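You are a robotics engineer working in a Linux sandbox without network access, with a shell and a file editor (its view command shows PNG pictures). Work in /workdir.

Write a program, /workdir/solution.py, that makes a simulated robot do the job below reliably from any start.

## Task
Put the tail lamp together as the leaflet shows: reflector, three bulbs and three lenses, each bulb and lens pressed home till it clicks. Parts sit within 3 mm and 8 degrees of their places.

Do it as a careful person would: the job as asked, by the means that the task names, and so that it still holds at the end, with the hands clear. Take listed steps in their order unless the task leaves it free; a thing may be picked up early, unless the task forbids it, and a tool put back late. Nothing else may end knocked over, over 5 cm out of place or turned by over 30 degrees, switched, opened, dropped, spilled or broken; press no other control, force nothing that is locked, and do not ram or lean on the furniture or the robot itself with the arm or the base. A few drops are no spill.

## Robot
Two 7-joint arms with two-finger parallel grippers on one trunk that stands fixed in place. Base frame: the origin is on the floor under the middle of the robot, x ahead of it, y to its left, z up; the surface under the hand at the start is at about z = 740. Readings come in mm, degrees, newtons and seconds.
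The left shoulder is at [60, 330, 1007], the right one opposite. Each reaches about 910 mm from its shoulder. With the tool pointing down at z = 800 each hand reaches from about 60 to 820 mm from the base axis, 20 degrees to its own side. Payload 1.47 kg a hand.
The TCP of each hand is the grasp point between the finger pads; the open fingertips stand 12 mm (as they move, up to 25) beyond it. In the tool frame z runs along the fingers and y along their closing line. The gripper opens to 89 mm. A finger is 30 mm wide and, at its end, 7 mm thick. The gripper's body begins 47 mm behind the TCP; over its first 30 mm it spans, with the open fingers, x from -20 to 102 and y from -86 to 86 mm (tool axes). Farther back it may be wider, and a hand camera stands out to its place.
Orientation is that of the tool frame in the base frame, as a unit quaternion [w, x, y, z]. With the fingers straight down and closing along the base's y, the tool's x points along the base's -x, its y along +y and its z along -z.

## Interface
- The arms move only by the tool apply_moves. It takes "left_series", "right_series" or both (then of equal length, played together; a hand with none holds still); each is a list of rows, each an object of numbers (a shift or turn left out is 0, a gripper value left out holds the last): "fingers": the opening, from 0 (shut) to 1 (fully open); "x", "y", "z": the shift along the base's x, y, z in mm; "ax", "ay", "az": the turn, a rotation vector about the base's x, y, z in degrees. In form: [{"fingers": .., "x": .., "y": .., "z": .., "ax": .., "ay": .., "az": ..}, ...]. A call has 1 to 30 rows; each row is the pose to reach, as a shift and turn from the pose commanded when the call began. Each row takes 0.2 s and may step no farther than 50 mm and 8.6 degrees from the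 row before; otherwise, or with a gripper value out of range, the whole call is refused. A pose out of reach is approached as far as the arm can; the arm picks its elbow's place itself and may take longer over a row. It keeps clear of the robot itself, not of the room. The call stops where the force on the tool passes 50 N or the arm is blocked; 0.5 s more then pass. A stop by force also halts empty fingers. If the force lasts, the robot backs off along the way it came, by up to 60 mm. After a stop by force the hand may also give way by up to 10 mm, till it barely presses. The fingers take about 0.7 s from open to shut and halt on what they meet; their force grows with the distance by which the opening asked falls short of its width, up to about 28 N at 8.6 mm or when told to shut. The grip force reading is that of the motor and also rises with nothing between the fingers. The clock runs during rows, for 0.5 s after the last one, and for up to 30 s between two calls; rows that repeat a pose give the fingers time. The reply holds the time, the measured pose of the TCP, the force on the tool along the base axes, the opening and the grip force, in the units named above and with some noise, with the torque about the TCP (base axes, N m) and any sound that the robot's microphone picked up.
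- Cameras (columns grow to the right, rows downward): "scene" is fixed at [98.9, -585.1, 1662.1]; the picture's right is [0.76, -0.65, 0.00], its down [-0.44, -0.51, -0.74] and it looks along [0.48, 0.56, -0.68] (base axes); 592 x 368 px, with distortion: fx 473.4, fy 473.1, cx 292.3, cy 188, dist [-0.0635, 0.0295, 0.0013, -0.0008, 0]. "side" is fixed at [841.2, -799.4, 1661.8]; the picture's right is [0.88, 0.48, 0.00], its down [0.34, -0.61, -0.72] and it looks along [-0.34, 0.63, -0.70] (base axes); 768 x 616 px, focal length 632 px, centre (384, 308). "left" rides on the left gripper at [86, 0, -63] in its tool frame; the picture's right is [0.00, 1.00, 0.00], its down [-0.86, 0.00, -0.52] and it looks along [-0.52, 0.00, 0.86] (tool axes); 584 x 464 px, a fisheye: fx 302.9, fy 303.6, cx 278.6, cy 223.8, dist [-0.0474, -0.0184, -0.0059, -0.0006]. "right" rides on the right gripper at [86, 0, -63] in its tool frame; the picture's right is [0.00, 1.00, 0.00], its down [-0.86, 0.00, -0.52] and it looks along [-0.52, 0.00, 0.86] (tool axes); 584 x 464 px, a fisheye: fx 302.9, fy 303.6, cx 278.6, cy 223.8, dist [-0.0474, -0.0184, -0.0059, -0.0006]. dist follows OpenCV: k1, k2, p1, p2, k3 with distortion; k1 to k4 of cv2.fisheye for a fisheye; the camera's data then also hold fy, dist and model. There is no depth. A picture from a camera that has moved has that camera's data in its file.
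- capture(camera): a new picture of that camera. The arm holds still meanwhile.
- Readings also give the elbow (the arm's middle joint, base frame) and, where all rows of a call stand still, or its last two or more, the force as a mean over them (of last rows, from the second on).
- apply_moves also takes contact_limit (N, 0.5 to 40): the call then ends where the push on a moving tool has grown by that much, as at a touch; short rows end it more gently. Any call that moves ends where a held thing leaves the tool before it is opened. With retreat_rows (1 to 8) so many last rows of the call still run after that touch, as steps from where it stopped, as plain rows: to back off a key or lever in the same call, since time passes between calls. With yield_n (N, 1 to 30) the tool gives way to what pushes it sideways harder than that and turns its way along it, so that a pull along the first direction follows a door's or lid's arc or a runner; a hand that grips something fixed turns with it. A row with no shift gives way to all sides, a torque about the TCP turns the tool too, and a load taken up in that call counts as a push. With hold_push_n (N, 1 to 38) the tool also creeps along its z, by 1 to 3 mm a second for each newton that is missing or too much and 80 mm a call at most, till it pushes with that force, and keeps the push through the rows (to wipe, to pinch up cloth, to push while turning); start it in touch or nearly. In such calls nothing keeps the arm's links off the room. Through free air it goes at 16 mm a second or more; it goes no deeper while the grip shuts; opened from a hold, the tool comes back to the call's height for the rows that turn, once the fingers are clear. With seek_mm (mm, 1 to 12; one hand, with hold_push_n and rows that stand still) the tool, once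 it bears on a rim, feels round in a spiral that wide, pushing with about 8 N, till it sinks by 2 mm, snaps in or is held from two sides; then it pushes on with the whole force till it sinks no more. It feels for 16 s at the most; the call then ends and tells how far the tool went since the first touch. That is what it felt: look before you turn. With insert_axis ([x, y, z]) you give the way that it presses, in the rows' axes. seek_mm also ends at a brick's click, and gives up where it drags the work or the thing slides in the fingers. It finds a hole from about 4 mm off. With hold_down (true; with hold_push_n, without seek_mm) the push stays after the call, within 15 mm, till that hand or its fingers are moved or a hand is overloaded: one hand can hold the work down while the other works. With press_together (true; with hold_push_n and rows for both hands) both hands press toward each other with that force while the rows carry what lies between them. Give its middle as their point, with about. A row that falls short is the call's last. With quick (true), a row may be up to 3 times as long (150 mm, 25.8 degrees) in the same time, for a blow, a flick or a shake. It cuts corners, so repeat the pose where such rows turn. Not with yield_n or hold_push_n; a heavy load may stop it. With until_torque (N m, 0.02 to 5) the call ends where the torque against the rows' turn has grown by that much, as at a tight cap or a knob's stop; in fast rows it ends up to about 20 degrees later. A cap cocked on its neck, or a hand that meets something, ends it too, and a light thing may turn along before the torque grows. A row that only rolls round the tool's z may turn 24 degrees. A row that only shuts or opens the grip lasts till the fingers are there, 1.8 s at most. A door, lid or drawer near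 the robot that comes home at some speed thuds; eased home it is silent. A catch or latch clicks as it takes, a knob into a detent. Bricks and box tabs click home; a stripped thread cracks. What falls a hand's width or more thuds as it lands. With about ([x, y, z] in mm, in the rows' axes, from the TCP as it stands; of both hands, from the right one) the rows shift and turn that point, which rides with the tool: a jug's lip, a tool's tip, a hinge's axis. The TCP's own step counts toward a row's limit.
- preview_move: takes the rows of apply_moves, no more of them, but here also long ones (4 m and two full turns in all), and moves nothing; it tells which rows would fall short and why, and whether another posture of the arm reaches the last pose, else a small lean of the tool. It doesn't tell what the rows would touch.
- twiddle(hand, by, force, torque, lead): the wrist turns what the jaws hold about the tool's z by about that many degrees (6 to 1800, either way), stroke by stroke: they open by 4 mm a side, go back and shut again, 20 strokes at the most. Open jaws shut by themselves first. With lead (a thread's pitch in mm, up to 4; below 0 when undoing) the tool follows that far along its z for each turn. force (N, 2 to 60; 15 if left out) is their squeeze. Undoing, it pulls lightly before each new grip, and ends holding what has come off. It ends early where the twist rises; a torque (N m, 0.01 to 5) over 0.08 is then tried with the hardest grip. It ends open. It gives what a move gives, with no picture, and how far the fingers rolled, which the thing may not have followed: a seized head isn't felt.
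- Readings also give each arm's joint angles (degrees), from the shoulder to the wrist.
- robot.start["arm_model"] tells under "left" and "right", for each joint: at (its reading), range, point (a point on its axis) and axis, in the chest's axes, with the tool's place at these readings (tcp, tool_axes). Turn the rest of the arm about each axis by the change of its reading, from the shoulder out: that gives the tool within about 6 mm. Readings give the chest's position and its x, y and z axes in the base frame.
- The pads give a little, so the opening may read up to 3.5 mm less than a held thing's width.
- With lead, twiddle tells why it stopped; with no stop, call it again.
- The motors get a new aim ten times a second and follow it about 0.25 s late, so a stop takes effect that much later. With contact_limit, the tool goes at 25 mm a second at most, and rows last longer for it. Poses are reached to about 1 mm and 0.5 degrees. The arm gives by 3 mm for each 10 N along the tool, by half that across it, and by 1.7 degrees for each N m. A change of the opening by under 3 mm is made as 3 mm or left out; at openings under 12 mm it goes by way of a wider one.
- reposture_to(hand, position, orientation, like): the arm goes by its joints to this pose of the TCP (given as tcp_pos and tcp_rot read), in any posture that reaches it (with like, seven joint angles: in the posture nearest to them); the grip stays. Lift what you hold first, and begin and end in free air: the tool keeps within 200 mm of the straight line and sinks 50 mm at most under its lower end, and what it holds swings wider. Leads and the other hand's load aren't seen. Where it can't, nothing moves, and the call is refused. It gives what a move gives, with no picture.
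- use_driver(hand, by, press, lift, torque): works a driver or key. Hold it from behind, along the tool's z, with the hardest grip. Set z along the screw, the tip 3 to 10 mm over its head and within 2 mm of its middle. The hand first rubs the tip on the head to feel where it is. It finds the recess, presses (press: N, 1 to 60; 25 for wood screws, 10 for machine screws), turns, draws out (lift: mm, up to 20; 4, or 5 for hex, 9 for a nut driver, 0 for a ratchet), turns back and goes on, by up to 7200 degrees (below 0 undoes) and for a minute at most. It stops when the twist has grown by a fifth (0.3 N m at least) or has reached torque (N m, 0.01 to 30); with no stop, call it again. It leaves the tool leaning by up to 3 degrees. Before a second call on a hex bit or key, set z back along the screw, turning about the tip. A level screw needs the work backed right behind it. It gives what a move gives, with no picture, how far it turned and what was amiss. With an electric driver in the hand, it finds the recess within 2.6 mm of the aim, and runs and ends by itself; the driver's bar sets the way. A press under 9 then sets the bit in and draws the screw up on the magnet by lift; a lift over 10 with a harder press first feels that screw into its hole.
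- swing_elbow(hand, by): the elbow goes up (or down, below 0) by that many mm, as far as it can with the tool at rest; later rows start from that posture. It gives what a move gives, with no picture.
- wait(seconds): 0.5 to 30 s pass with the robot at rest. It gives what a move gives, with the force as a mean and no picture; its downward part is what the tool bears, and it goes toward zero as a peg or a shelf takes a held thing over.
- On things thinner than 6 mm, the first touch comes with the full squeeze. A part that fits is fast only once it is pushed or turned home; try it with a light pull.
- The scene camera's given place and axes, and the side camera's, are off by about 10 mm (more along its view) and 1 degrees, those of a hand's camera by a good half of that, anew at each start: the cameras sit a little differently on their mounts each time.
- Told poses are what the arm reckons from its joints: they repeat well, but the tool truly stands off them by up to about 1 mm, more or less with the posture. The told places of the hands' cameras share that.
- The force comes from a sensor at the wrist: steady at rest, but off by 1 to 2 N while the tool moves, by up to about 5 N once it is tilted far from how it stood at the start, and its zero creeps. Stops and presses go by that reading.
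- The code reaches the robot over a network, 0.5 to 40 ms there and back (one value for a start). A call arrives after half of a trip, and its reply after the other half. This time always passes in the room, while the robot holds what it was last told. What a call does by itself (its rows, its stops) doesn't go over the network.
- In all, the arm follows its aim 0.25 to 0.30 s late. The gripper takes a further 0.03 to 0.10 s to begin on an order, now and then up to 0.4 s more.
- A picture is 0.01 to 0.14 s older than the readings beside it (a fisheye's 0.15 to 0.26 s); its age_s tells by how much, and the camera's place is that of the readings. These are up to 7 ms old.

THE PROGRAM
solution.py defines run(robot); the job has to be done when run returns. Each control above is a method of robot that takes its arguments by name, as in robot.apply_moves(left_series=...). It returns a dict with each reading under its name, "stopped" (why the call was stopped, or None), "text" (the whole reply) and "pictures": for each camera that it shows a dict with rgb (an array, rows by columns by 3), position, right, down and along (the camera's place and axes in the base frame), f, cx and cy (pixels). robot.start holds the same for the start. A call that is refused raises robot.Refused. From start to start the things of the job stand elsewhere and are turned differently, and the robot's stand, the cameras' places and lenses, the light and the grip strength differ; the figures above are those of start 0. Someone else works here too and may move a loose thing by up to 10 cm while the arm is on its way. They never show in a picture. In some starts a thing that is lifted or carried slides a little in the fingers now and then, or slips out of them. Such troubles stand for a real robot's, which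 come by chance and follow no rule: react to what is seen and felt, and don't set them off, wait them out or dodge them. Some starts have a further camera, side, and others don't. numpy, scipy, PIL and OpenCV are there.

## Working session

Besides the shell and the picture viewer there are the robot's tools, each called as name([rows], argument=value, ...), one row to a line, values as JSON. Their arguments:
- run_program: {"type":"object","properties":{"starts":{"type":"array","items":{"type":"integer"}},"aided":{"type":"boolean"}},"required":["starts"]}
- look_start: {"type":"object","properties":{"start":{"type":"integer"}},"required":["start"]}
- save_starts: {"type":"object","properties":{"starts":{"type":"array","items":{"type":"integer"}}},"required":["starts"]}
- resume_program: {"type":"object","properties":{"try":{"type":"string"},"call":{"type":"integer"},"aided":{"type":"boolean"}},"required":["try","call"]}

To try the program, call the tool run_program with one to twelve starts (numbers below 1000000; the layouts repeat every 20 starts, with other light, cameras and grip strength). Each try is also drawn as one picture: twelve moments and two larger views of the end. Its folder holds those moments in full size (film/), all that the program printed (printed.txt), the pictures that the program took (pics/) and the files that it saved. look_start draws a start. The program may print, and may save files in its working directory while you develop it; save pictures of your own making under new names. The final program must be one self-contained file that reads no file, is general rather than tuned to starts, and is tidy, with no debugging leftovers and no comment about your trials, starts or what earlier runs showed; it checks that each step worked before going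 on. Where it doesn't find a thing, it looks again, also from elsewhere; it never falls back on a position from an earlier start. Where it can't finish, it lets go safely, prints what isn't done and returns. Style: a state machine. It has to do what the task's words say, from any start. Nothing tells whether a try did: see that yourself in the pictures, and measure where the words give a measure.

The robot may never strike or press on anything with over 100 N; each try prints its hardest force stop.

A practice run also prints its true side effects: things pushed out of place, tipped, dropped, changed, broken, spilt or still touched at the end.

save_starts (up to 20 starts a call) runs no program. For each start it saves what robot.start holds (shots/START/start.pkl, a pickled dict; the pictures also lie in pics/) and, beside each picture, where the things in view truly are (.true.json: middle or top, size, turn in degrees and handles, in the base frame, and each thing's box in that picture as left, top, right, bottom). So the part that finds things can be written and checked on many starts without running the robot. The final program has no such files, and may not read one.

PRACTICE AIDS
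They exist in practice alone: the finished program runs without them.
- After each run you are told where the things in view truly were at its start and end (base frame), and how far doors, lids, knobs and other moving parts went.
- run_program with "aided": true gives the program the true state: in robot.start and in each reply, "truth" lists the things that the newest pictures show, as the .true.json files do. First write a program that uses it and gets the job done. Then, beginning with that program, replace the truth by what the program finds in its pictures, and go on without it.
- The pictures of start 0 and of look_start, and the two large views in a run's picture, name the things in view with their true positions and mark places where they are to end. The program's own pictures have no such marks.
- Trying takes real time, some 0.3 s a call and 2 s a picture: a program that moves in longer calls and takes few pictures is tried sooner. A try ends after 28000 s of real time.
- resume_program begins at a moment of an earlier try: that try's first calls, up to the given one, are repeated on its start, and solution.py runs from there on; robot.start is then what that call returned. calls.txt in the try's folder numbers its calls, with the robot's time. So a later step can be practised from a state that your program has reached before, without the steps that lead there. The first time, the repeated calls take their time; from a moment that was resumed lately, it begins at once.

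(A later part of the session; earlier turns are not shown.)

```bash
cd /workdir && cat > dev_list.py <<'E'
import pickle,json,glob,numpy as np
for s in range(17,20):
    d=pickle.load(open(f'shots/{s}/start.pkl','rb'))
    print('== start',s,'L',d['left_tcp_pos'],d['left_tcp_rot'],'R',d['right_tcp_pos'],d['right_tcp_rot'],list(d['pictures']), d['chest position'], d['arm_model']['left']['point'][0])
    seen={}
    for f in glob.glob(f'shots/{s}/pics/*.true.json'):
        for t in json.load(open(f))['things']:
            seen[(t['name'],tuple(t.get('centre',[0])))]=t
    for k in sorted(seen):
        t=seen[k]; print('   ',t)
E
python3 dev_list.py; cat > dev_mont.py <<'E'
import pickle,sys,cv2,numpy as np
cam=sys.argv[1]
for part in range(2):
    ims=[]
    for s in range(part*10,part*10+10):
        d=pickle.load(open(f'shots/{s}/start.pkl','rb'))
        im=cv2.resize(d['pictures'][cam]['rgb'][:,:,::-1],(480,380) if cam!='scene' else (592,368),interpolation=cv2.INTER_AREA).copy()
        cv2.putText(im,str(s),(5,25),0,0.9,(0,255,255),2)
        ims.append(im)
    ims+= [ims[0]*0]*2
    n=4 if cam!='scene' else 3
    cv2.imwrite(f'pics/m_{cam}{part}.png',np.vstack([np.hstack(ims[i:i+n]) for i in range(0,12,n)]))
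E
python3 dev_mont.py left; python3 dev_mont.py scene; python3 dev_mont.py side
```

```text
== start 17 L [422.5, 326.3, 1019.6] [0.0, -0.001, 1.0, 0.0] R [457.6, -69.6, 1047.8] [0.0, 0.0, 1.0, 0.0] ['scene', 'right', 'left', 'side'] [-0.1, -0.0, 1007.1] [60.0, 330.0, 0.0]
    {'name': 'bulb holder', 'centre': [585.0, -120.0, 748.0], 'size': [170.0, 50.0, 16.0], 'yaw': -90.0, 'tilt': 0, 'foot_top_z': [740.0, 756.0], 'box': [11, 232, 74, 264]}
    {'name': 'door', 'centre': [51.0, 572.0, 999.0], 'handles': [[378.0, 502.0, 1020.0]], 'moves': 'turns', 'axis': [0.0, 0.0, -1.0], 'pivot': [-342.0, 548.0, 1000.0], 'now': 0.0, 'shut_open': [0.0, 100.0], 'box': [311, -83, 578, 370]}
    {'name': 'indicator bulb', 'centre': [546.0, 243.0, 755.0], 'size': [15.0, 15.0, 31.0], 'yaw': -49.0, 'tilt': 0, 'foot_top_z': [740.0, 771.0], 'box': [209, 227, 222, 245]}
    {'name': 'indicator bulb', 'centre': [553.0, 15.0, 755.0], 'size': [15.0, 15.0, 31.0], 'yaw': -115.0, 'tilt': 0, 'foot_top_z': [740.0, 771.0], 'box': [73, 230, 86, 245]}
    {'name': 'indicator lens', 'centre': [722.0, -157.0, 765.0], 'size': [50.0, 50.0, 50.0], 'yaw': -104.0, 'tilt': 0, 'foot_top_z': [740.0, 790.0], 'box': [36, 285, 67, 323]}
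    {'name': 'indicator lens', 'centre': [780.0, 7.0, 765.0], 'size': [50.0, 50.0, 50.0], 'yaw': 136.0, 'tilt': 0, 'foot_top_z': [740.0, 790.0], 'box': [101, 320, 135, 353]}
    {'name': 'reflector bowl', 'centre': [577.0, 335.0, 748.0], 'size': [44.0, 44.0, 16.0], 'yaw': -59.0, 'tilt': 0, 'foot_top_z': [740.0, 756.0], 'box': [270, 235, 304, 268]}
    {'name': 'stop lamp bulb', 'centre': [653.0, -240.0, 758.0], 'size': [20.0, 20.0, 37.0], 'yaw': -125.0, 'tilt': 0, 'foot_top_z': [740.0, 777.0], 'box': [12, 264, 26, 282]}
    {'name': 'tail lamp lens', 'centre': [590.0, 116.0, 765.0], 'size': [86.0, 54.0, 50.0], 'yaw': 61.0, 'tilt': 0, 'foot_top_z': [740.0, 790.0], 'box': [101, 229, 172, 299]}
== start 18 L [461.3, 328.5, 1035.9] [0.0, 0.0, 1.0, 0.0] R [386.5, -561.9, 1084.6] [0.0, 0.0, 1.0, 0.0] ['scene', 'right', 'left', 'side'] [0.1, -0.1, 1006.9] [60.0, 330.0, 0.0]
    {'name': 'indicator bulb', 'centre': [544.0, -236.0, 755.0], 'size': [15.0, 15.0, 31.0], 'yaw': -111.0, 'tilt': 0, 'foot_top_z': [740.0, 771.0], 'box': [-2, 201, 7, 213]}
    {'name': 'indicator bulb', 'centre': [639.0, -235.0, 755.0], 'size': [15.0, 15.0, 31.0], 'yaw': -124.0, 'tilt': 0, 'foot_top_z': [740.0, 771.0], 'box': [12, 239, 21, 251]}
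    {'name': 'indicator lens', 'centre': [583.0, 67.0, 765.0], 'size': [50.0, 50.0, 50.0], 'yaw': 76.0, 'tilt': 0, 'foot_top_z': [740.0, 790.0], 'box': [85, 200, 122, 244]}
    {'name': 'indicator lens', 'centre': [734.0, -145.0, 765.0], 'size': [50.0, 50.0, 50.0], 'yaw': -176.0, 'tilt': 0, 'foot_top_z': [740.0, 790.0], 'box': [39, 267, 67, 302]}
    {'name': 'reflector bowl', 'centre': [735.0, 278.0, 748.0], 'size': [44.0, 44.0, 16.0], 'yaw': 23.0, 'tilt': 0, 'foot_top_z': [740.0, 756.0], 'box': [231, 282, 259, 306]}
    {'name': 'stop lamp bulb', 'centre': [798.0, -89.0, 758.0], 'size': [20.0, 20.0, 37.0], 'yaw': -139.0, 'tilt': 0, 'foot_top_z': [740.0, 777.0], 'box': [75, 298, 90, 316]}
    {'name': 'tail lamp lens', 'centre': [636.0, 268.0, 765.0], 'size': [86.0, 54.0, 50.0], 'yaw': 27.0, 'tilt': 0, 'foot_top_z': [740.0, 790.0], 'box': [197, 214, 263, 291]}
== start 19 L [422.7, 188.9, 1020.1] [0.0, 0.0, 1.0, 0.0] R [601.9, -269.3, 1000.1] [0.0, -0.001, 1.0, 0.0] ['scene', 'right', 'left', 'side'] [-0.1, 0.0, 1007.0] [60.0, 330.0, 0.0]
    {'name': 'bright drive sprocket', 'centre': [720.0, -515.0, 757.0], 'size': [146.0, 146.0, 6.0], 'yaw': -90.0, 'tilt': 0, 'foot_top_z': [754.0, 760.0], 'box': [-9, 264, 27, 314]}
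    {'name': 'bulb holder', 'centre': [585.0, -120.0, 748.0], 'size': [170.0, 50.0, 16.0], 'yaw': -90.0, 'tilt': 0, 'foot_top_z': [740.0, 756.0], 'box': [49, 237, 134, 271]}
    {'name': 'flange nut', 'centre': [865.0, -493.0, 746.0], 'size': [18.0, 18.0, 12.0], 'yaw': -90.0, 'tilt': 0, 'foot_top_z': [740.0, 752.0], 'box': [31, 322, 39, 331]}
    {'name': 'flange nut', 'centre': [865.0, -435.0, 746.0], 'size': [18.0, 18.0, 12.0], 'yaw': -90.0, 'tilt': 0, 'foot_top_z': [740.0, 752.0], 'box': [43, 326, 50, 335]}
    {'name': 'indicator bulb', 'centre': [568.0, -244.0, 755.0], 'size': [15.0, 15.0, 31.0], 'yaw': 82.0, 'tilt': 0, 'foot_top_z': [740.0, 771.0], 'box': [33, 239, 45, 252]}
    {'name': 'indicator bulb', 'centre': [798.0, 31.0, 755.0], 'size': [15.0, 15.0, 31.0], 'yaw': -57.0, 'tilt': 0, 'foot_top_z': [740.0, 771.0], 'box': [186, 340, 197, 354]}
    {'name': 'indicator lens', 'centre': [566.0, 66.0, 765.0], 'size': [50.0, 50.0, 50.0], 'yaw': -54.0, 'tilt': 0, 'foot_top_z': [740.0, 790.0], 'box': [162, 228, 204, 276]}
    {'name': 'indicator lens', 'centre': [716.0, -165.0, 765.0], 'size': [50.0, 50.0, 50.0], 'yaw': -168.0, 'tilt': 0, 'foot_top_z': [740.0, 790.0], 'box': [74, 291, 109, 331]}
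    {'name': 'reflector bowl', 'centre': [726.0, 327.0, 748.0], 'size': [44.0, 44.0, 16.0], 'yaw': 33.0, 'tilt': 0, 'foot_top_z': [740.0, 756.0], 'box': [340, 309, 368, 333]}
    {'name': 'sprocket board', 'centre': [720.0, -515.0, 747.0], 'size': [170.0, 170.0, 14.0], 'yaw': -90.0, 'tilt': 0, 'foot_top_z': [740.0, 754.0], 'box': [-14, 256, 39, 318]}
    {'name': 'stop lamp bulb', 'centre': [526.0, -104.0, 758.0], 'size': [20.0, 20.0, 37.0], 'yaw': -20.0, 'tilt': 0, 'foot_top_z': [740.0, 777.0], 'box': [73, 215, 88, 236]}
    {'name': 'tail lamp lens', 'centre': [591.0, 194.0, 765.0], 'size': [86.0, 54.0, 50.0], 'yaw': -129.0, 'tilt': 0, 'foot_top_z': [740.0, 790.0], 'box': [238, 229, 314, 305]}
```

View /workdir/pics/m_left0.png

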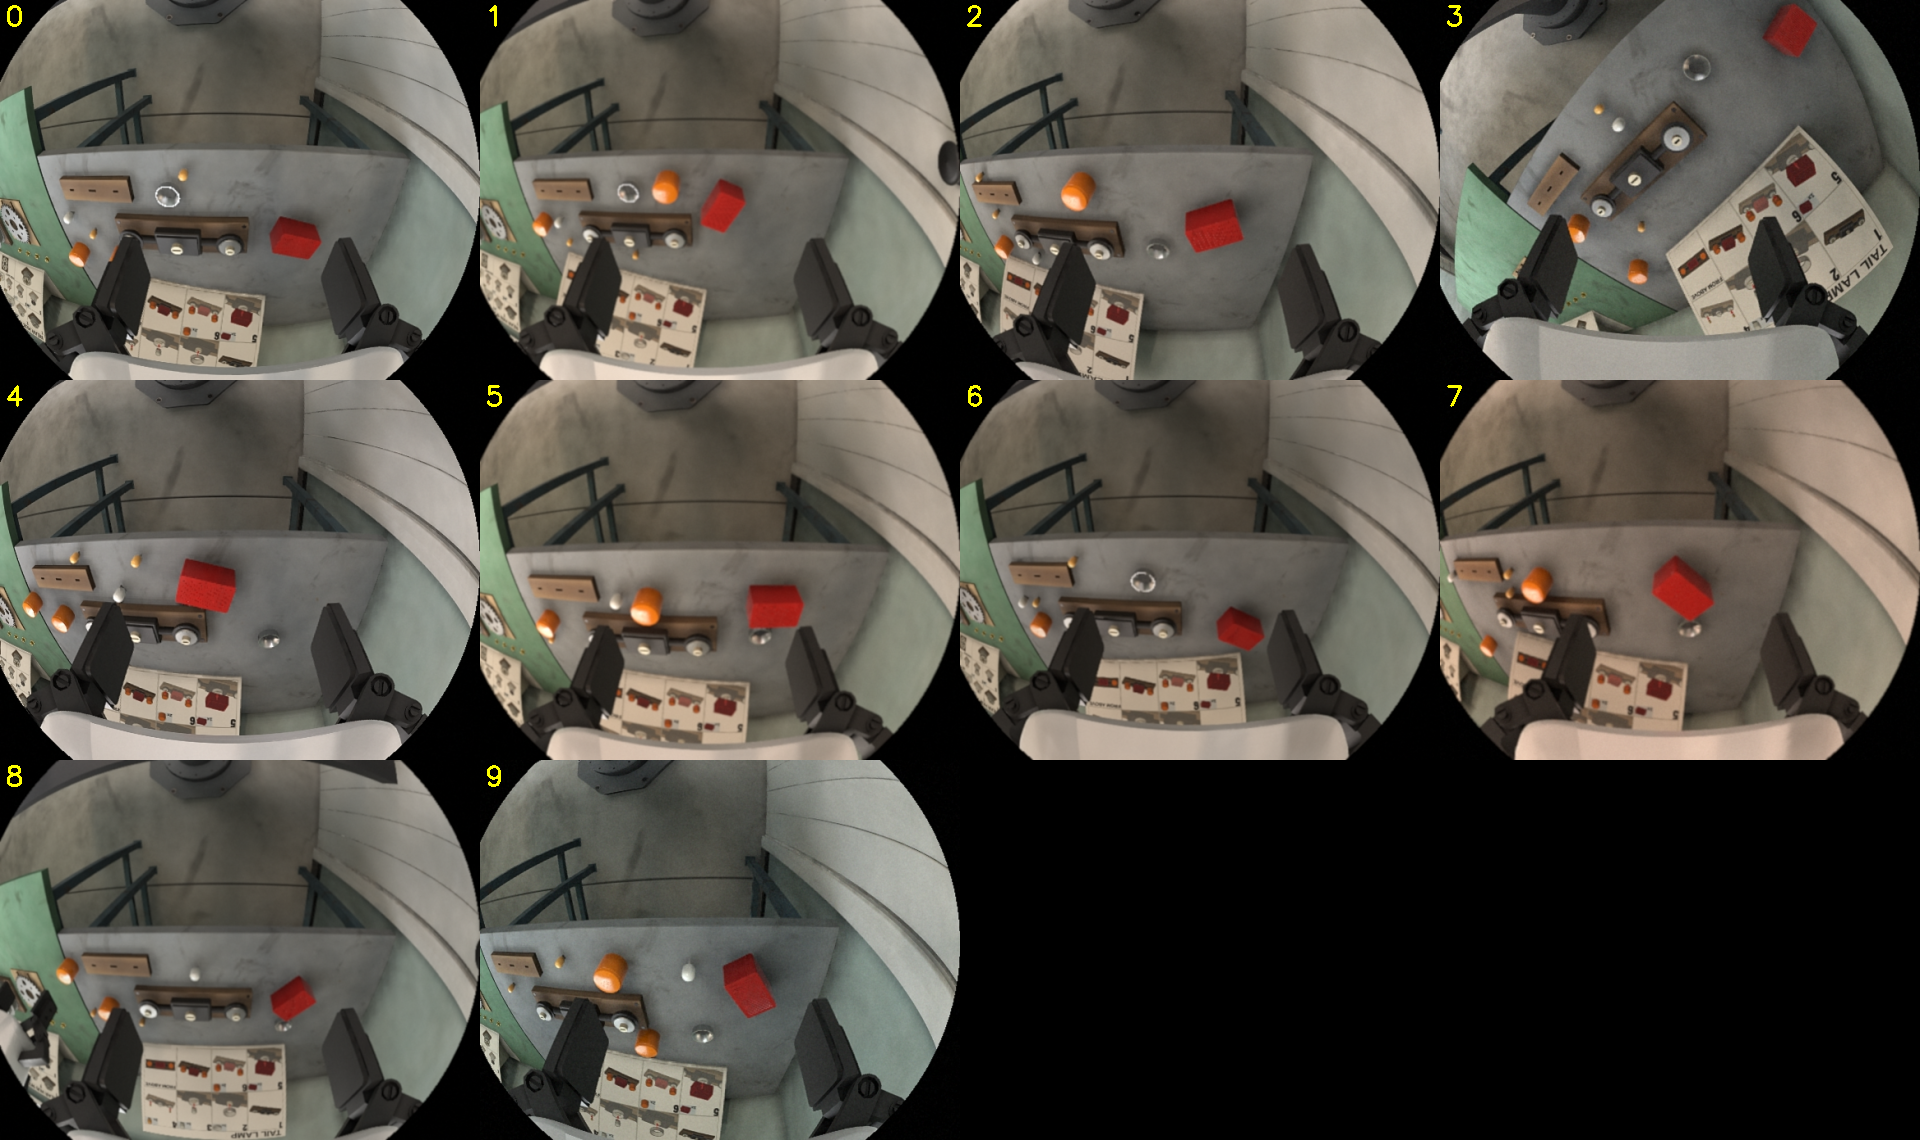

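View /workdir/pics/m_scene0.png

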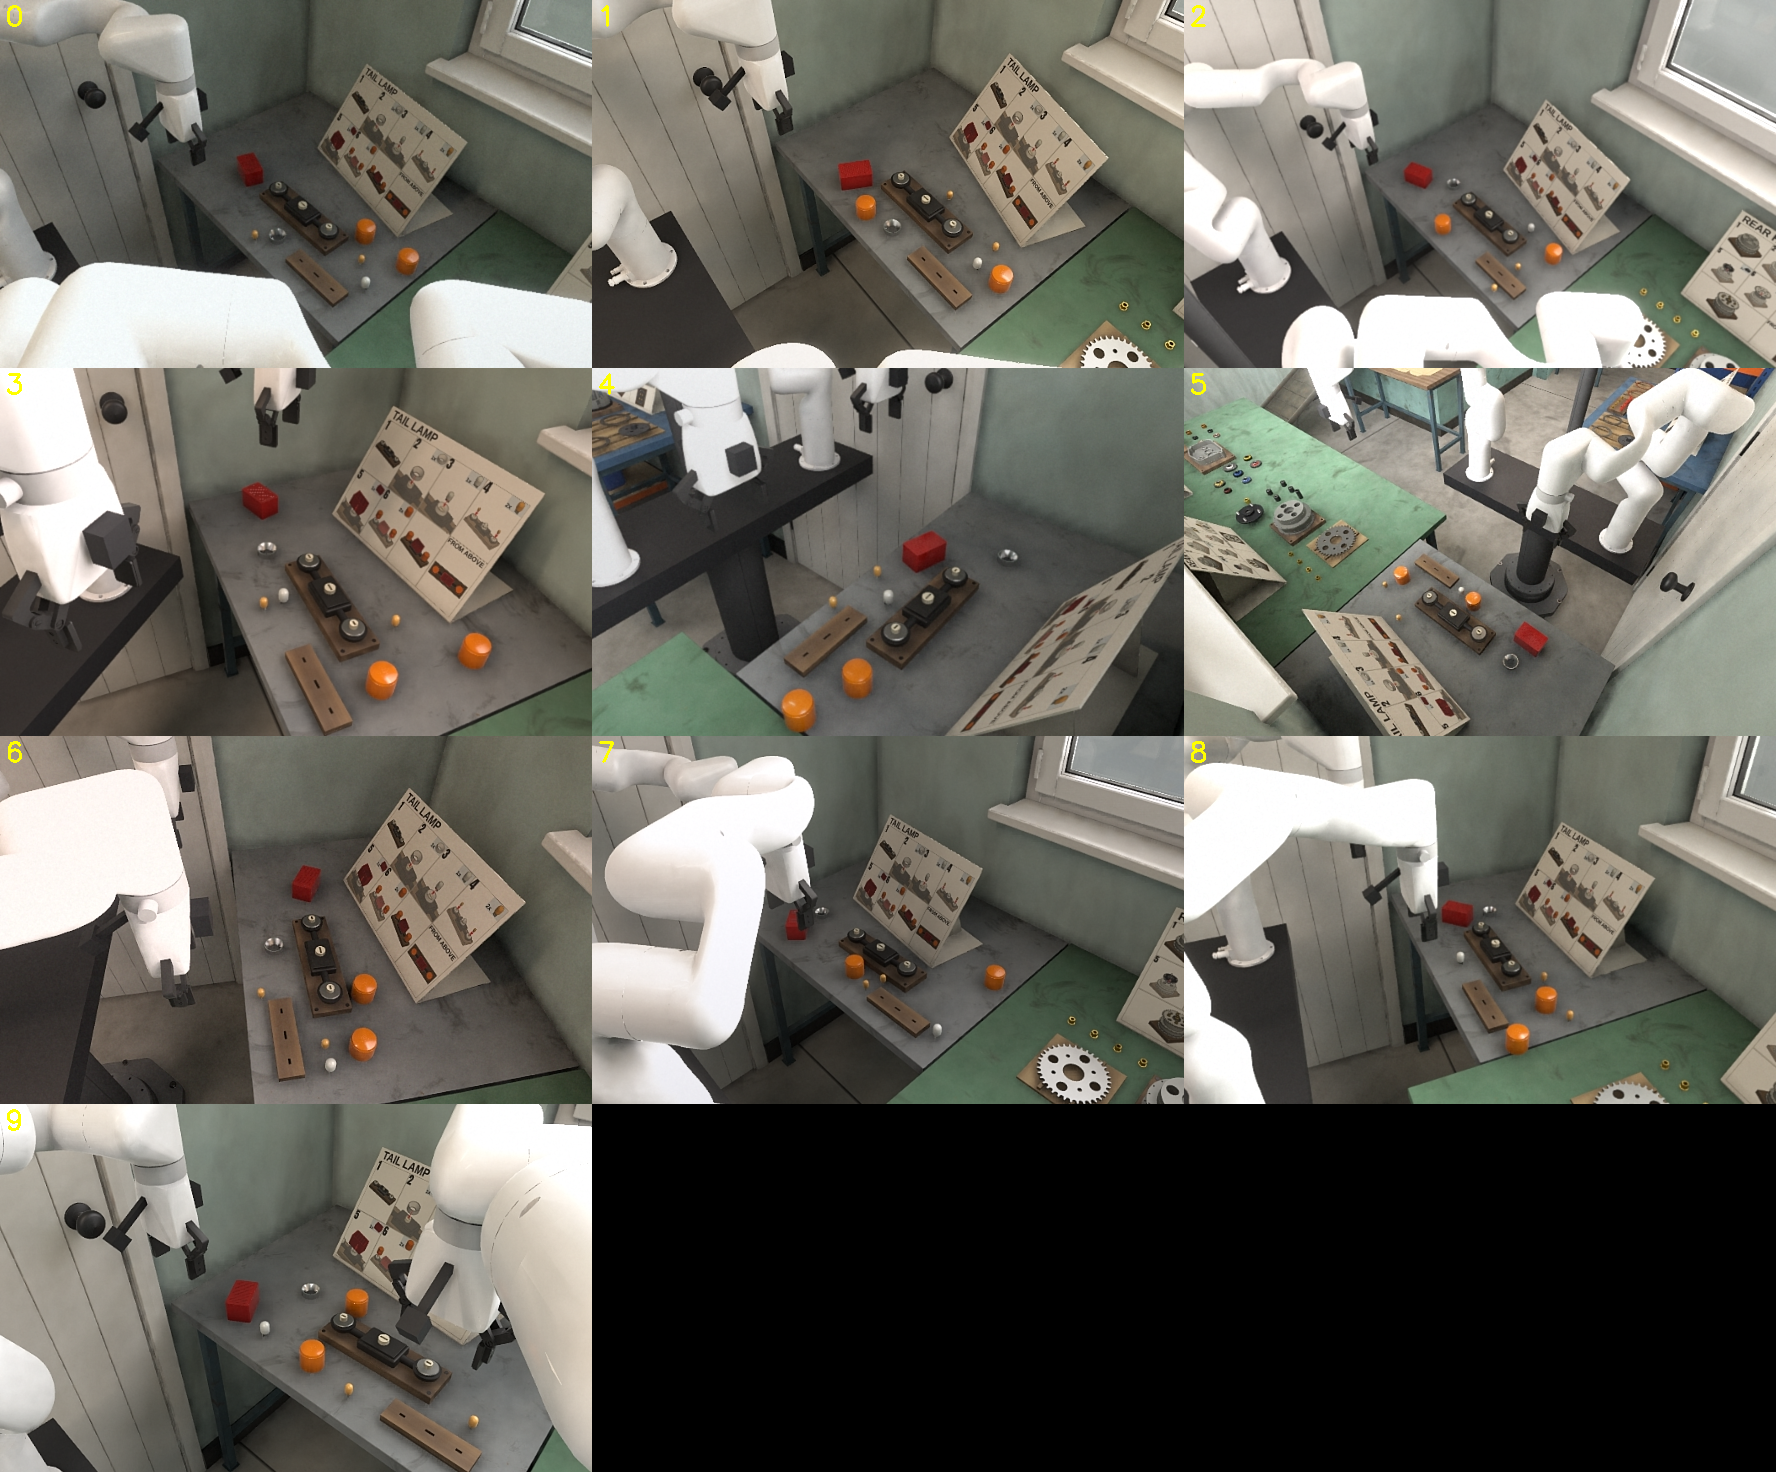

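```bash
cd /workdir && mkdir -p dev && mv dev_*.py dev/ && cat > dev/base.py <<'E'
import numpy as np, cv2, pickle
from scipy.spatial.transform import Rotation as Rot

DOWN = Rot.from_quat([0, 1, 0, 0])
def rot_of(q): return Rot.from_quat([q[1], q[2], q[3], q[0]])
def ori(yaw=0, pitch=0):
    return Rot.from_euler('z', yaw, degrees=True) * Rot.from_euler('y', -pitch, degrees=True) * DOWN

class Arm:
    def __init__(s, robot, hand):
        s.r, s.h = robot, hand
        s.last = robot.start
        s.p = np.array(robot.start[hand + '_tcp_pos'], float)
        s.R = rot_of(robot.start[hand + '_tcp_rot'])
        s.n = 0
    def sync(s):
        s.p = np.array(s.last[s.h + '_tcp_pos'], float); s.R = rot_of(s.last[s.h + '_tcp_rot'])
    def go(s, p, R=None, fingers=None, step=40, hold=1, **kw):
        R = s.R if R is None else R
        p = np.array(p, float)
        d = p - s.p; rv = (R * s.R.inv()).as_rotvec(degrees=True)
        n = int(max(1, np.ceil(np.linalg.norm(d) / step), np.ceil(np.linalg.norm(rv) / 8)))
        if n > 28:
            s.go(s.p + d / 2, Rot.from_rotvec(rv / 2, degrees=True) * s.R, fingers, step, 0, **kw)
            return s.go(p, R, fingers, step, hold, **kw)
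        rows = []
        for i in list(range(1, n + 1)) + [n] * hold:
            a = i / n
            row = dict(zip(('x', 'y', 'z', 'ax', 'ay', 'az'), map(float, np.r_[d * a, rv * a])))
            if fingers is not None: row['fingers'] = fingers
            rows.append(row)
        s.last = s.r.apply_moves(**{s.h + '_series': rows}, **kw)
        s.p, s.R = p, R
        print('go', s.h, np.round(p, 1), '->', s.last[s.h + '_tcp_pos'], s.last[s.h + '_tcp_rot'], 'F', s.last[s.h + '_force'], 'w', s.last[s.h + '_width'], s.last['stopped'], list(s.last['pictures']))
        if s.last['stopped']: s.sync()
        return s.last
    def snap(s, name, cam=None):
        r = s.r.capture(camera=cam or s.h)
        pickle.dump(r, open(name + '.pkl', 'wb'))
        return r
E
cat > dev/ex1.py <<'E'
def run(robot):
    L = Arm(robot, 'left')
    print(robot.start.get('truth'))
    r = L.go([700, 100, 1000], ori(0, 25)); print(r['text']); print(r.keys())
    r = L.snap('a'); print(r['text']); print(r.keys())
    L.go([790, 110, 1000], ori(0, 25)); L.snap('b')
    L.go([790, -20, 1000], ori(0, 25)); L.snap('c')
    L.go([770, -40, 900], ori(0, 25)); L.snap('d')
    L.go([770, 100, 900], ori(0, 25)); L.snap('e')
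    L.go([690, 30, 830], ori(0, 0)); L.snap('f')
    L.go([690, 110, 830], ori(0, 0)); L.snap('g')
    L.go([548, 71, 830], ori(0, 0)); L.snap('h')
    L.go([548, 71, 790], ori(0, 0)); L.snap('i')
    L.go([548, 71, 830], ori(0, 0));
    L.go([594, 38, 790], ori(0, 0)); L.snap('j')
    L.go([594, 38, 830], ori(0, 0));
    L.go([656, -214, 830], ori(0, 0)); L.snap('k')
    L.go([656, -214, 795], ori(0, 0)); L.snap('l')
    L.go([656, -214, 850], ori(0, 0));
    L.go([686, 278, 850], ori(0, 0)); L.snap('m')
E
cat dev/base.py dev/ex1.py > solution.py
```

```text
(no output)
```

run_program(starts=[0], aided=true)

```text
start 0: the program ran to its end; ended at 25 s after 29 calls; force stops 0; side effects: none; picture: runs/002_start0/film.png
truly, at the start (base frame, mm): reflector bowl middle [594.0, 38.0, 748.0], turned -175.0 degrees; stop lamp bulb middle [656.0, -214.0, 758.0], turned 91.0 degrees; tail lamp lens middle [686.0, 278.0, 765.0], turned 72.0 degrees; indicator bulb middle [548.0, 71.0, 755.0], turned 94.0 degrees; indicator bulb middle [701.0, -158.0, 755.0], turned 4.0 degrees; indicator lens middle [771.0, -104.0, 765.0], turned 17.0 degrees; indicator lens middle [780.0, -236.0, 765.0], turned 130.0 degrees; bulb holder middle [585.0, -120.0, 748.0], turned -90.0 degrees
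truly, at the end (base frame, mm): reflector bowl middle [594.0, 38.0, 748.0], turned -175.0 degrees; stop lamp bulb middle [656.0, -214.0, 758.0], turned 91.0 degrees; tail lamp lens middle [686.0, 278.0, 765.0], turned 72.0 degrees; indicator bulb middle [548.0, 71.0, 755.0], turned 94.0 degrees; indicator bulb middle [701.0, -158.0, 755.0], turned 4.0 degrees; indicator lens middle [771.0, -104.0, 765.0], turned 17.0 degrees; indicator lens middle [780.0, -236.0, 765.0], turned 130.0 degrees
.4, -0.2]
right_moment: [0.06, 0.0, 0.0]
right_width: 88.8
right_grip_force: 0.1
right_joint angles: [-40.8, -14.7, -2.2, 109.5, -0.6, 85.1, 137.1]
right_elbow: [41.0, -316.2, 1303.9]
left joints allow a turn about the tool's z of: [10.0, -360.0]
chest position: [-0.1, -0.1, 1007.1]
chest axes: [[1.0, -0.0001, 0.0], [0.0001, 1.0, 0.0], [0.0, 0.0, 1.0]]
dict_keys(['stopped', 'text', 'clock', 'left_tcp_pos', 'left_tcp_rot', 'left_force', 'left_moment', 'left_width', 'left_grip_force', 'left_joint angles', 'left_elbow', 'right_tcp_pos', 'right_tcp_rot', 'right_force', 'right_moment', 'right_width', 'right_grip_force', 'right_joint angles', 'right_elbow', "left joints allow a turn about the tool's z of", 'chest position', 'chest axes', 'truth', 'pictures'])
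taken
dict_keys(['stopped', 'text', 'taken', 'truth', 'pictures'])
go left [ 790.  110. 1000.] -> [789.9, 110.3, 1000.1] [0.215, 0.0, 0.977, 0.001] F [0.1, 0.0, 0.4] w 88.8 None []
go left [ 790.  -20. 1000.] -> [789.0, 34.1, 1000.0] [0.217, -0.001, 0.976, -0.001] F [-0.4, -0.4, 0.7] w 88.8 None []
go left [770. -40. 900.] -> [769.0, 14.3, 899.0] [0.216, -0.001, 0.976, -0.001] F [-0.1, -0.2, 0.4] w 88.8 None []
go left [770. 100. 900.] -> [769.2, 153.9, 899.9] [0.216, -0.001, 0.976, -0.001] F [-0.1, -0.1, 0.2] w 88.8 None []
go left [690.  30. 830.] -> [688.5, 83.9, 829.5] [0.002, 0.0, 1.0, 0.001] F [0.0, 0.2, 0.1] w 88.8 None []
go left [690. 110. 830.] -> [688.5, 164.4, 829.7] [0.001, 0.0, 1.0, 0.0] F [0.2, 0.2, -0.1] w 88.8 None []
go left [548.  71. 830.] -> [546.8, 125.2, 829.8] [0.002, 0.0, 1.0, 0.001] F [0.2, 0.1, 0.5] w 88.8 None []
go left [548.  71. 790.] -> [547.0, 125.2, 789.7] [0.001, 0.0, 1.0, 0.001] F [0.2, 0.2, 0.3] w 88.8 None []
go left [548.  71. 830.] -> [547.2, 125.2, 830.7] [0.002, 0.0, 1.0, 0.001] F [0.0, 0.1, 0.2] w 88.8 None []
go left [594.  38. 790.] -> [593.0, 92.2, 789.4] [0.001, 0.0, 1.0, 0.001] F [-0.2, 0.1, -0.1] w 88.8 None []
go left [594.  38. 830.] -> [593.4, 92.2, 830.2] [0.002, 0.0, 1.0, 0.001] F [-0.4, 0.0, -0.1] w 88.8 None []
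go left [ 656. -214.  830.] -> [639.2, -99.3, 829.3] [0.002, 0.0, 1.0, 0.001] F [0.1, 0.0, 0.1] w 88.8 None []
go left [ 656. -214.  795.] -> [640.0, -99.6, 795.0] [0.002, 0.0, 1.0, 0.001] F [0.0, -0.2, 0.2] w 88.8 None []
go left [ 656. -214.  850.] -> [637.9, -98.2, 849.4] [0.002, 0.0, 1.0, 0.001] F [0.0, -0.1, 0.4] w 88.8 None []
go left [686. 278. 850.] -> [669.9, 393.8, 849.8] [0.002, -0.001, 1.0, 0.001] F [-0.1, -0.4, -0.1] w 88.8 None []
```

```bash
cd /workdir && ls runs/002_start0 runs/002_start0/pics; head -50 runs/002_start0/printed.txt | cut -c1-300; cat runs/002_start0/calls.txt | head; cat > dev/show.py <<'E'
import sys,pickle,cv2,numpy as np
# show.py out scale cols rot files...
out,sc,cols,rot=sys.argv[1],float(sys.argv[2]),int(sys.argv[3]),int(sys.argv[4])
ims=[]
for f in sys.argv[5:]:
    if f.endswith('.pkl'):
        r=pickle.load(open(f,'rb')); im=list(r['pictures'].values())[0]['rgb'][:,:,::-1]
    else: im=cv2.imread(f)
    if rot: im=im[::-1,::-1]
    im=cv2.resize(im,None,fx=sc,fy=sc,interpolation=cv2.INTER_CUBIC if sc>1 else cv2.INTER_AREA)
    cv2.putText(im,f.split('/')[-1],(5,20),0,0.6,(0,255,255),1)
    ims.append(im)
H=max(i.shape[0] for i in ims);W=max(i.shape[1] for i in ims)
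ims=[cv2.copyMakeBorder(i,0,H-i.shape[0],0,W-i.shape[1],0) for i in ims]
while len(ims)%cols: ims.append(ims[0]*0)
cv2.imwrite(out,np.vstack([np.hstack(ims[i:i+cols]) for i in range(0,len(ims),cols)]))
E
d=runs/002_start0; python3 dev/show.py pics/v1.png 1.6 2 1 $d/b.pkl $d/c.pkl $d/d.pkl $d/e.pkl
```

```text
runs/002_start0:
a.pkl
b.pkl
c.pkl
calls.txt
d.pkl
e.pkl
f.pkl
film
film.png
g.pkl
h.pkl
i.pkl
j.pkl
k.pkl
l.pkl
m.pkl
pics
printed.txt
solution.py

runs/002_start0/pics:
000_left.json
000_left.png
000_right.json
000_right.png
000_scene.json
000_scene.png
000_side.json
000_side.png
002_left.json
002_left.png
004_left.json
004_left.png
007_left.json
007_left.png
009_left.json
009_left.png
011_left.json
011_left.png
013_left.json
013_left.png
016_left.json
016_left.png
018_left.json
018_left.png
020_left.json
020_left.png
023_left.json
023_left.png
027_left.json
027_left.png
029_left.json
029_left.png
033_left.json
033_left.png
[{'name': 'reflector bowl', 'centre': [594.0, 38.0, 748.0], 'size': [44.0, 44.0, 16.0], 'yaw': -175.0, 'tilt': 0, 'foot_top_z': [740.0, 756.0]}, {'name': 'stop lamp bulb', 'centre': [656.0, -214.0, 758.0], 'size': [20.0, 20.0, 37.0], 'yaw': 91.0, 'tilt': 0, 'foot_top_z': [740.0, 777.0]}, {'name': 't
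go left [ 700.  100. 1000.] -> [700.4, 100.3, 1000.1] [0.215, 0.0, 0.977, 0.001] F [0.2, -0.2, 0.2] w 88.8 None []
clock: 2.2
left_tcp_pos: [700.4, 100.3, 1000.1]
left_tcp_rot: [0.215, 0.0, 0.977, 0.001]
left_force: [0.2, -0.2, 0.2]
left_moment: [0.04, 0.04, 0.01]
left_width: 88.8
left_grip_force: 0.1
left_joint angles: [58.9, 32.1, -47.6, 87.6, 20.0, 46.7, -169.9]
left_elbow: [189.0, 191.0, 1236.1]
right_tcp_pos: [350.6, -605.6, 1105.1]
right_tcp_rot: [0.0, 0.0, 1.0, 0.0]
right_force: [0.1, -0.4, -0.2]
right_moment: [0.06, 0.0, 0.0]
right_width: 88.8
right_grip_force: 0.1
right_joint angles: [-40.8, -14.7, -2.2, 109.5, -0.6, 85.1, 137.1]
right_elbow: [41.0, -316.2, 1303.9]
left joints allow a turn about the tool's z of: [10.0, -360.0]
chest position: [-0.1, -0.1, 1007.1]
chest axes: [[1.0, -0.0001, 0.0], [0.0001, 1.0, 0.0], [0.0, 0.0, 1.0]]
dict_keys(['stopped', 'text', 'clock', 'left_tcp_pos', 'left_tcp_rot', 'left_force', 'left_moment', 'left_width', 'left_grip_force', 'left_joint angles', 'left_elbow', 'right_tcp_pos', 'right_tcp_rot', 'right_force', 'right_moment', 'right_width', 'right_grip_force', 'right_joint angles', 'right_elb
taken
dict_keys(['stopped', 'text', 'taken', 'truth', 'pictures'])
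go left [ 790.  110. 1000.] -> [789.9, 110.3, 1000.1] [0.215, 0.0, 0.977, 0.001] F [0.1, 0.0, 0.4] w 88.8 None []
go left [ 790.  -20. 1000.] -> [789.0, 34.1, 1000.0] [0.217, -0.001, 0.976, -0.001] F [-0.4, -0.4, 0.7] w 88.8 None []
go left [770. -40. 900.] -> [769.0, 14.3, 899.0] [0.216, -0.001, 0.976, -0.001] F [-0.1, -0.2, 0.4] w 88.8 None []
go left [770. 100. 900.] -> [769.2, 153.9, 899.9] [0.216, -0.001, 0.976, -0.001] F [-0.1, -0.1, 0.2] w 88.8 None []
go left [690.  30. 830.] -> [688.5, 83.9, 829.5] [0.002, 0.0, 1.0, 0.001] F [0.0, 0.2, 0.1] w 88.8 None []
go left [690. 110. 830.] -> [688.5, 164.4, 829.7] [0.001, 0.0, 1.0, 0.0] F [0.2, 0.2, -0.1] w 88.8 None []
go left [548.  71. 830.] -> [546.8, 125.2, 829.8] [0.002, 0.0, 1.0, 0.001] F [0.2, 0.1, 0.5] w 88.8 None []
go left [548.  71. 790.] -> [547.0, 125.2, 789.7] [0.001, 0.0, 1.0, 0.001] F [0.2, 0.2, 0.3] w 88.8 None []
go left [548.  71. 830.] -> [547.2, 125.2, 830.7] [0.002, 0.0, 1.0, 0.001] F [0.0, 0.1, 0.2] w 88.8 None []
go left [594.  38. 790.] -> [593.0, 92.2, 789.4] [0.001, 0.0, 1.0, 0.001] F [-0.2, 0.1, -0.1] w 88.8 None []
go left [594.  38. 830.] -> [593.4, 92.2, 830.2] [0.002, 0.0, 1.0, 0.001] F [-0.4, 0.0, -0.1] w 88.8 None []
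go left [ 656. -214.  830.] -> [639.2, -99.3, 829.3] [0.002, 0.0, 1.0, 0.001] F [0.1, 0.0, 0.1] w 88.8 None []
go left [ 656. -214.  795.] -> [640.0, -99.6, 795.0] [0.002, 0.0, 1.0, 0.001] F [0.0, -0.2, 0.2] w 88.8 None []
go left [ 656. -214.  850.] -> [637.9, -98.2, 849.4] [0.002, 0.0, 1.0, 0.001] F [0.0, -0.1, 0.4] w 88.8 None []
go left [686. 278. 850.] -> [669.9, 393.8, 849.8] [0.002, -0.001, 1.0, 0.001] F [-0.1, -0.4, -0.1] w 88.8 None []
1 2.2 s apply_moves
2 2.2 s capture
3 3.6 s apply_moves
4 3.6 s capture
5 5.1 s apply_moves
6 5.1 s capture
7 6.6 s apply_moves
8 6.7 s capture
9 8.4 s apply_moves
10 8.4 s capture
```

View /workdir/pics/v1.png

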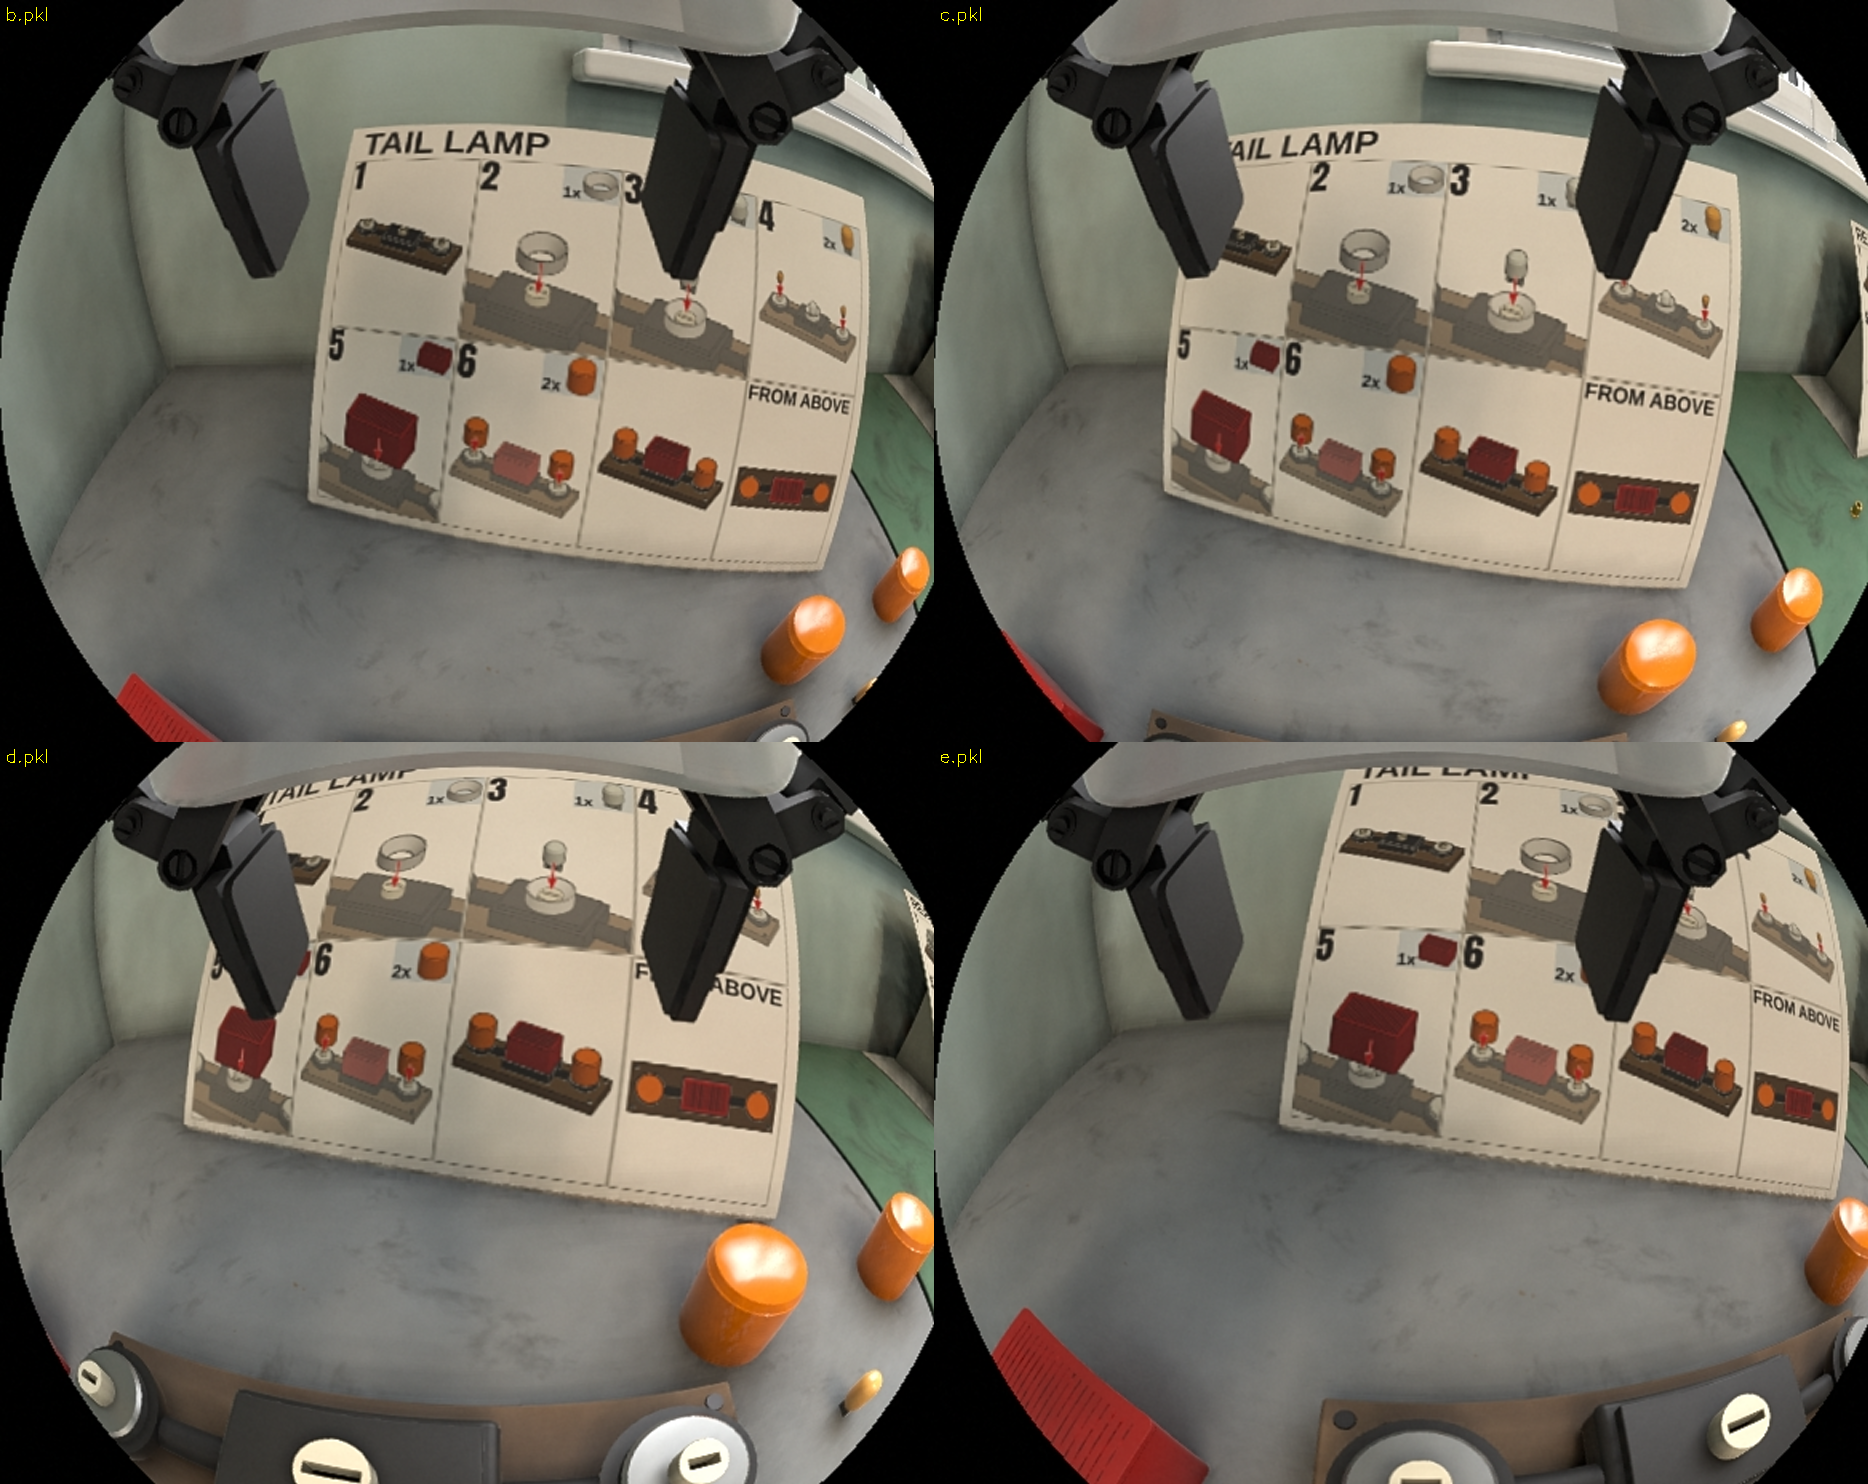

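```bash
cd /workdir && d=runs/002_start0; python3 dev/show.py pics/v1.png 1.6 2 1 $d/f.pkl $d/h.pkl $d/i.pkl $d/j.pkl
```

```text
(no output)
```

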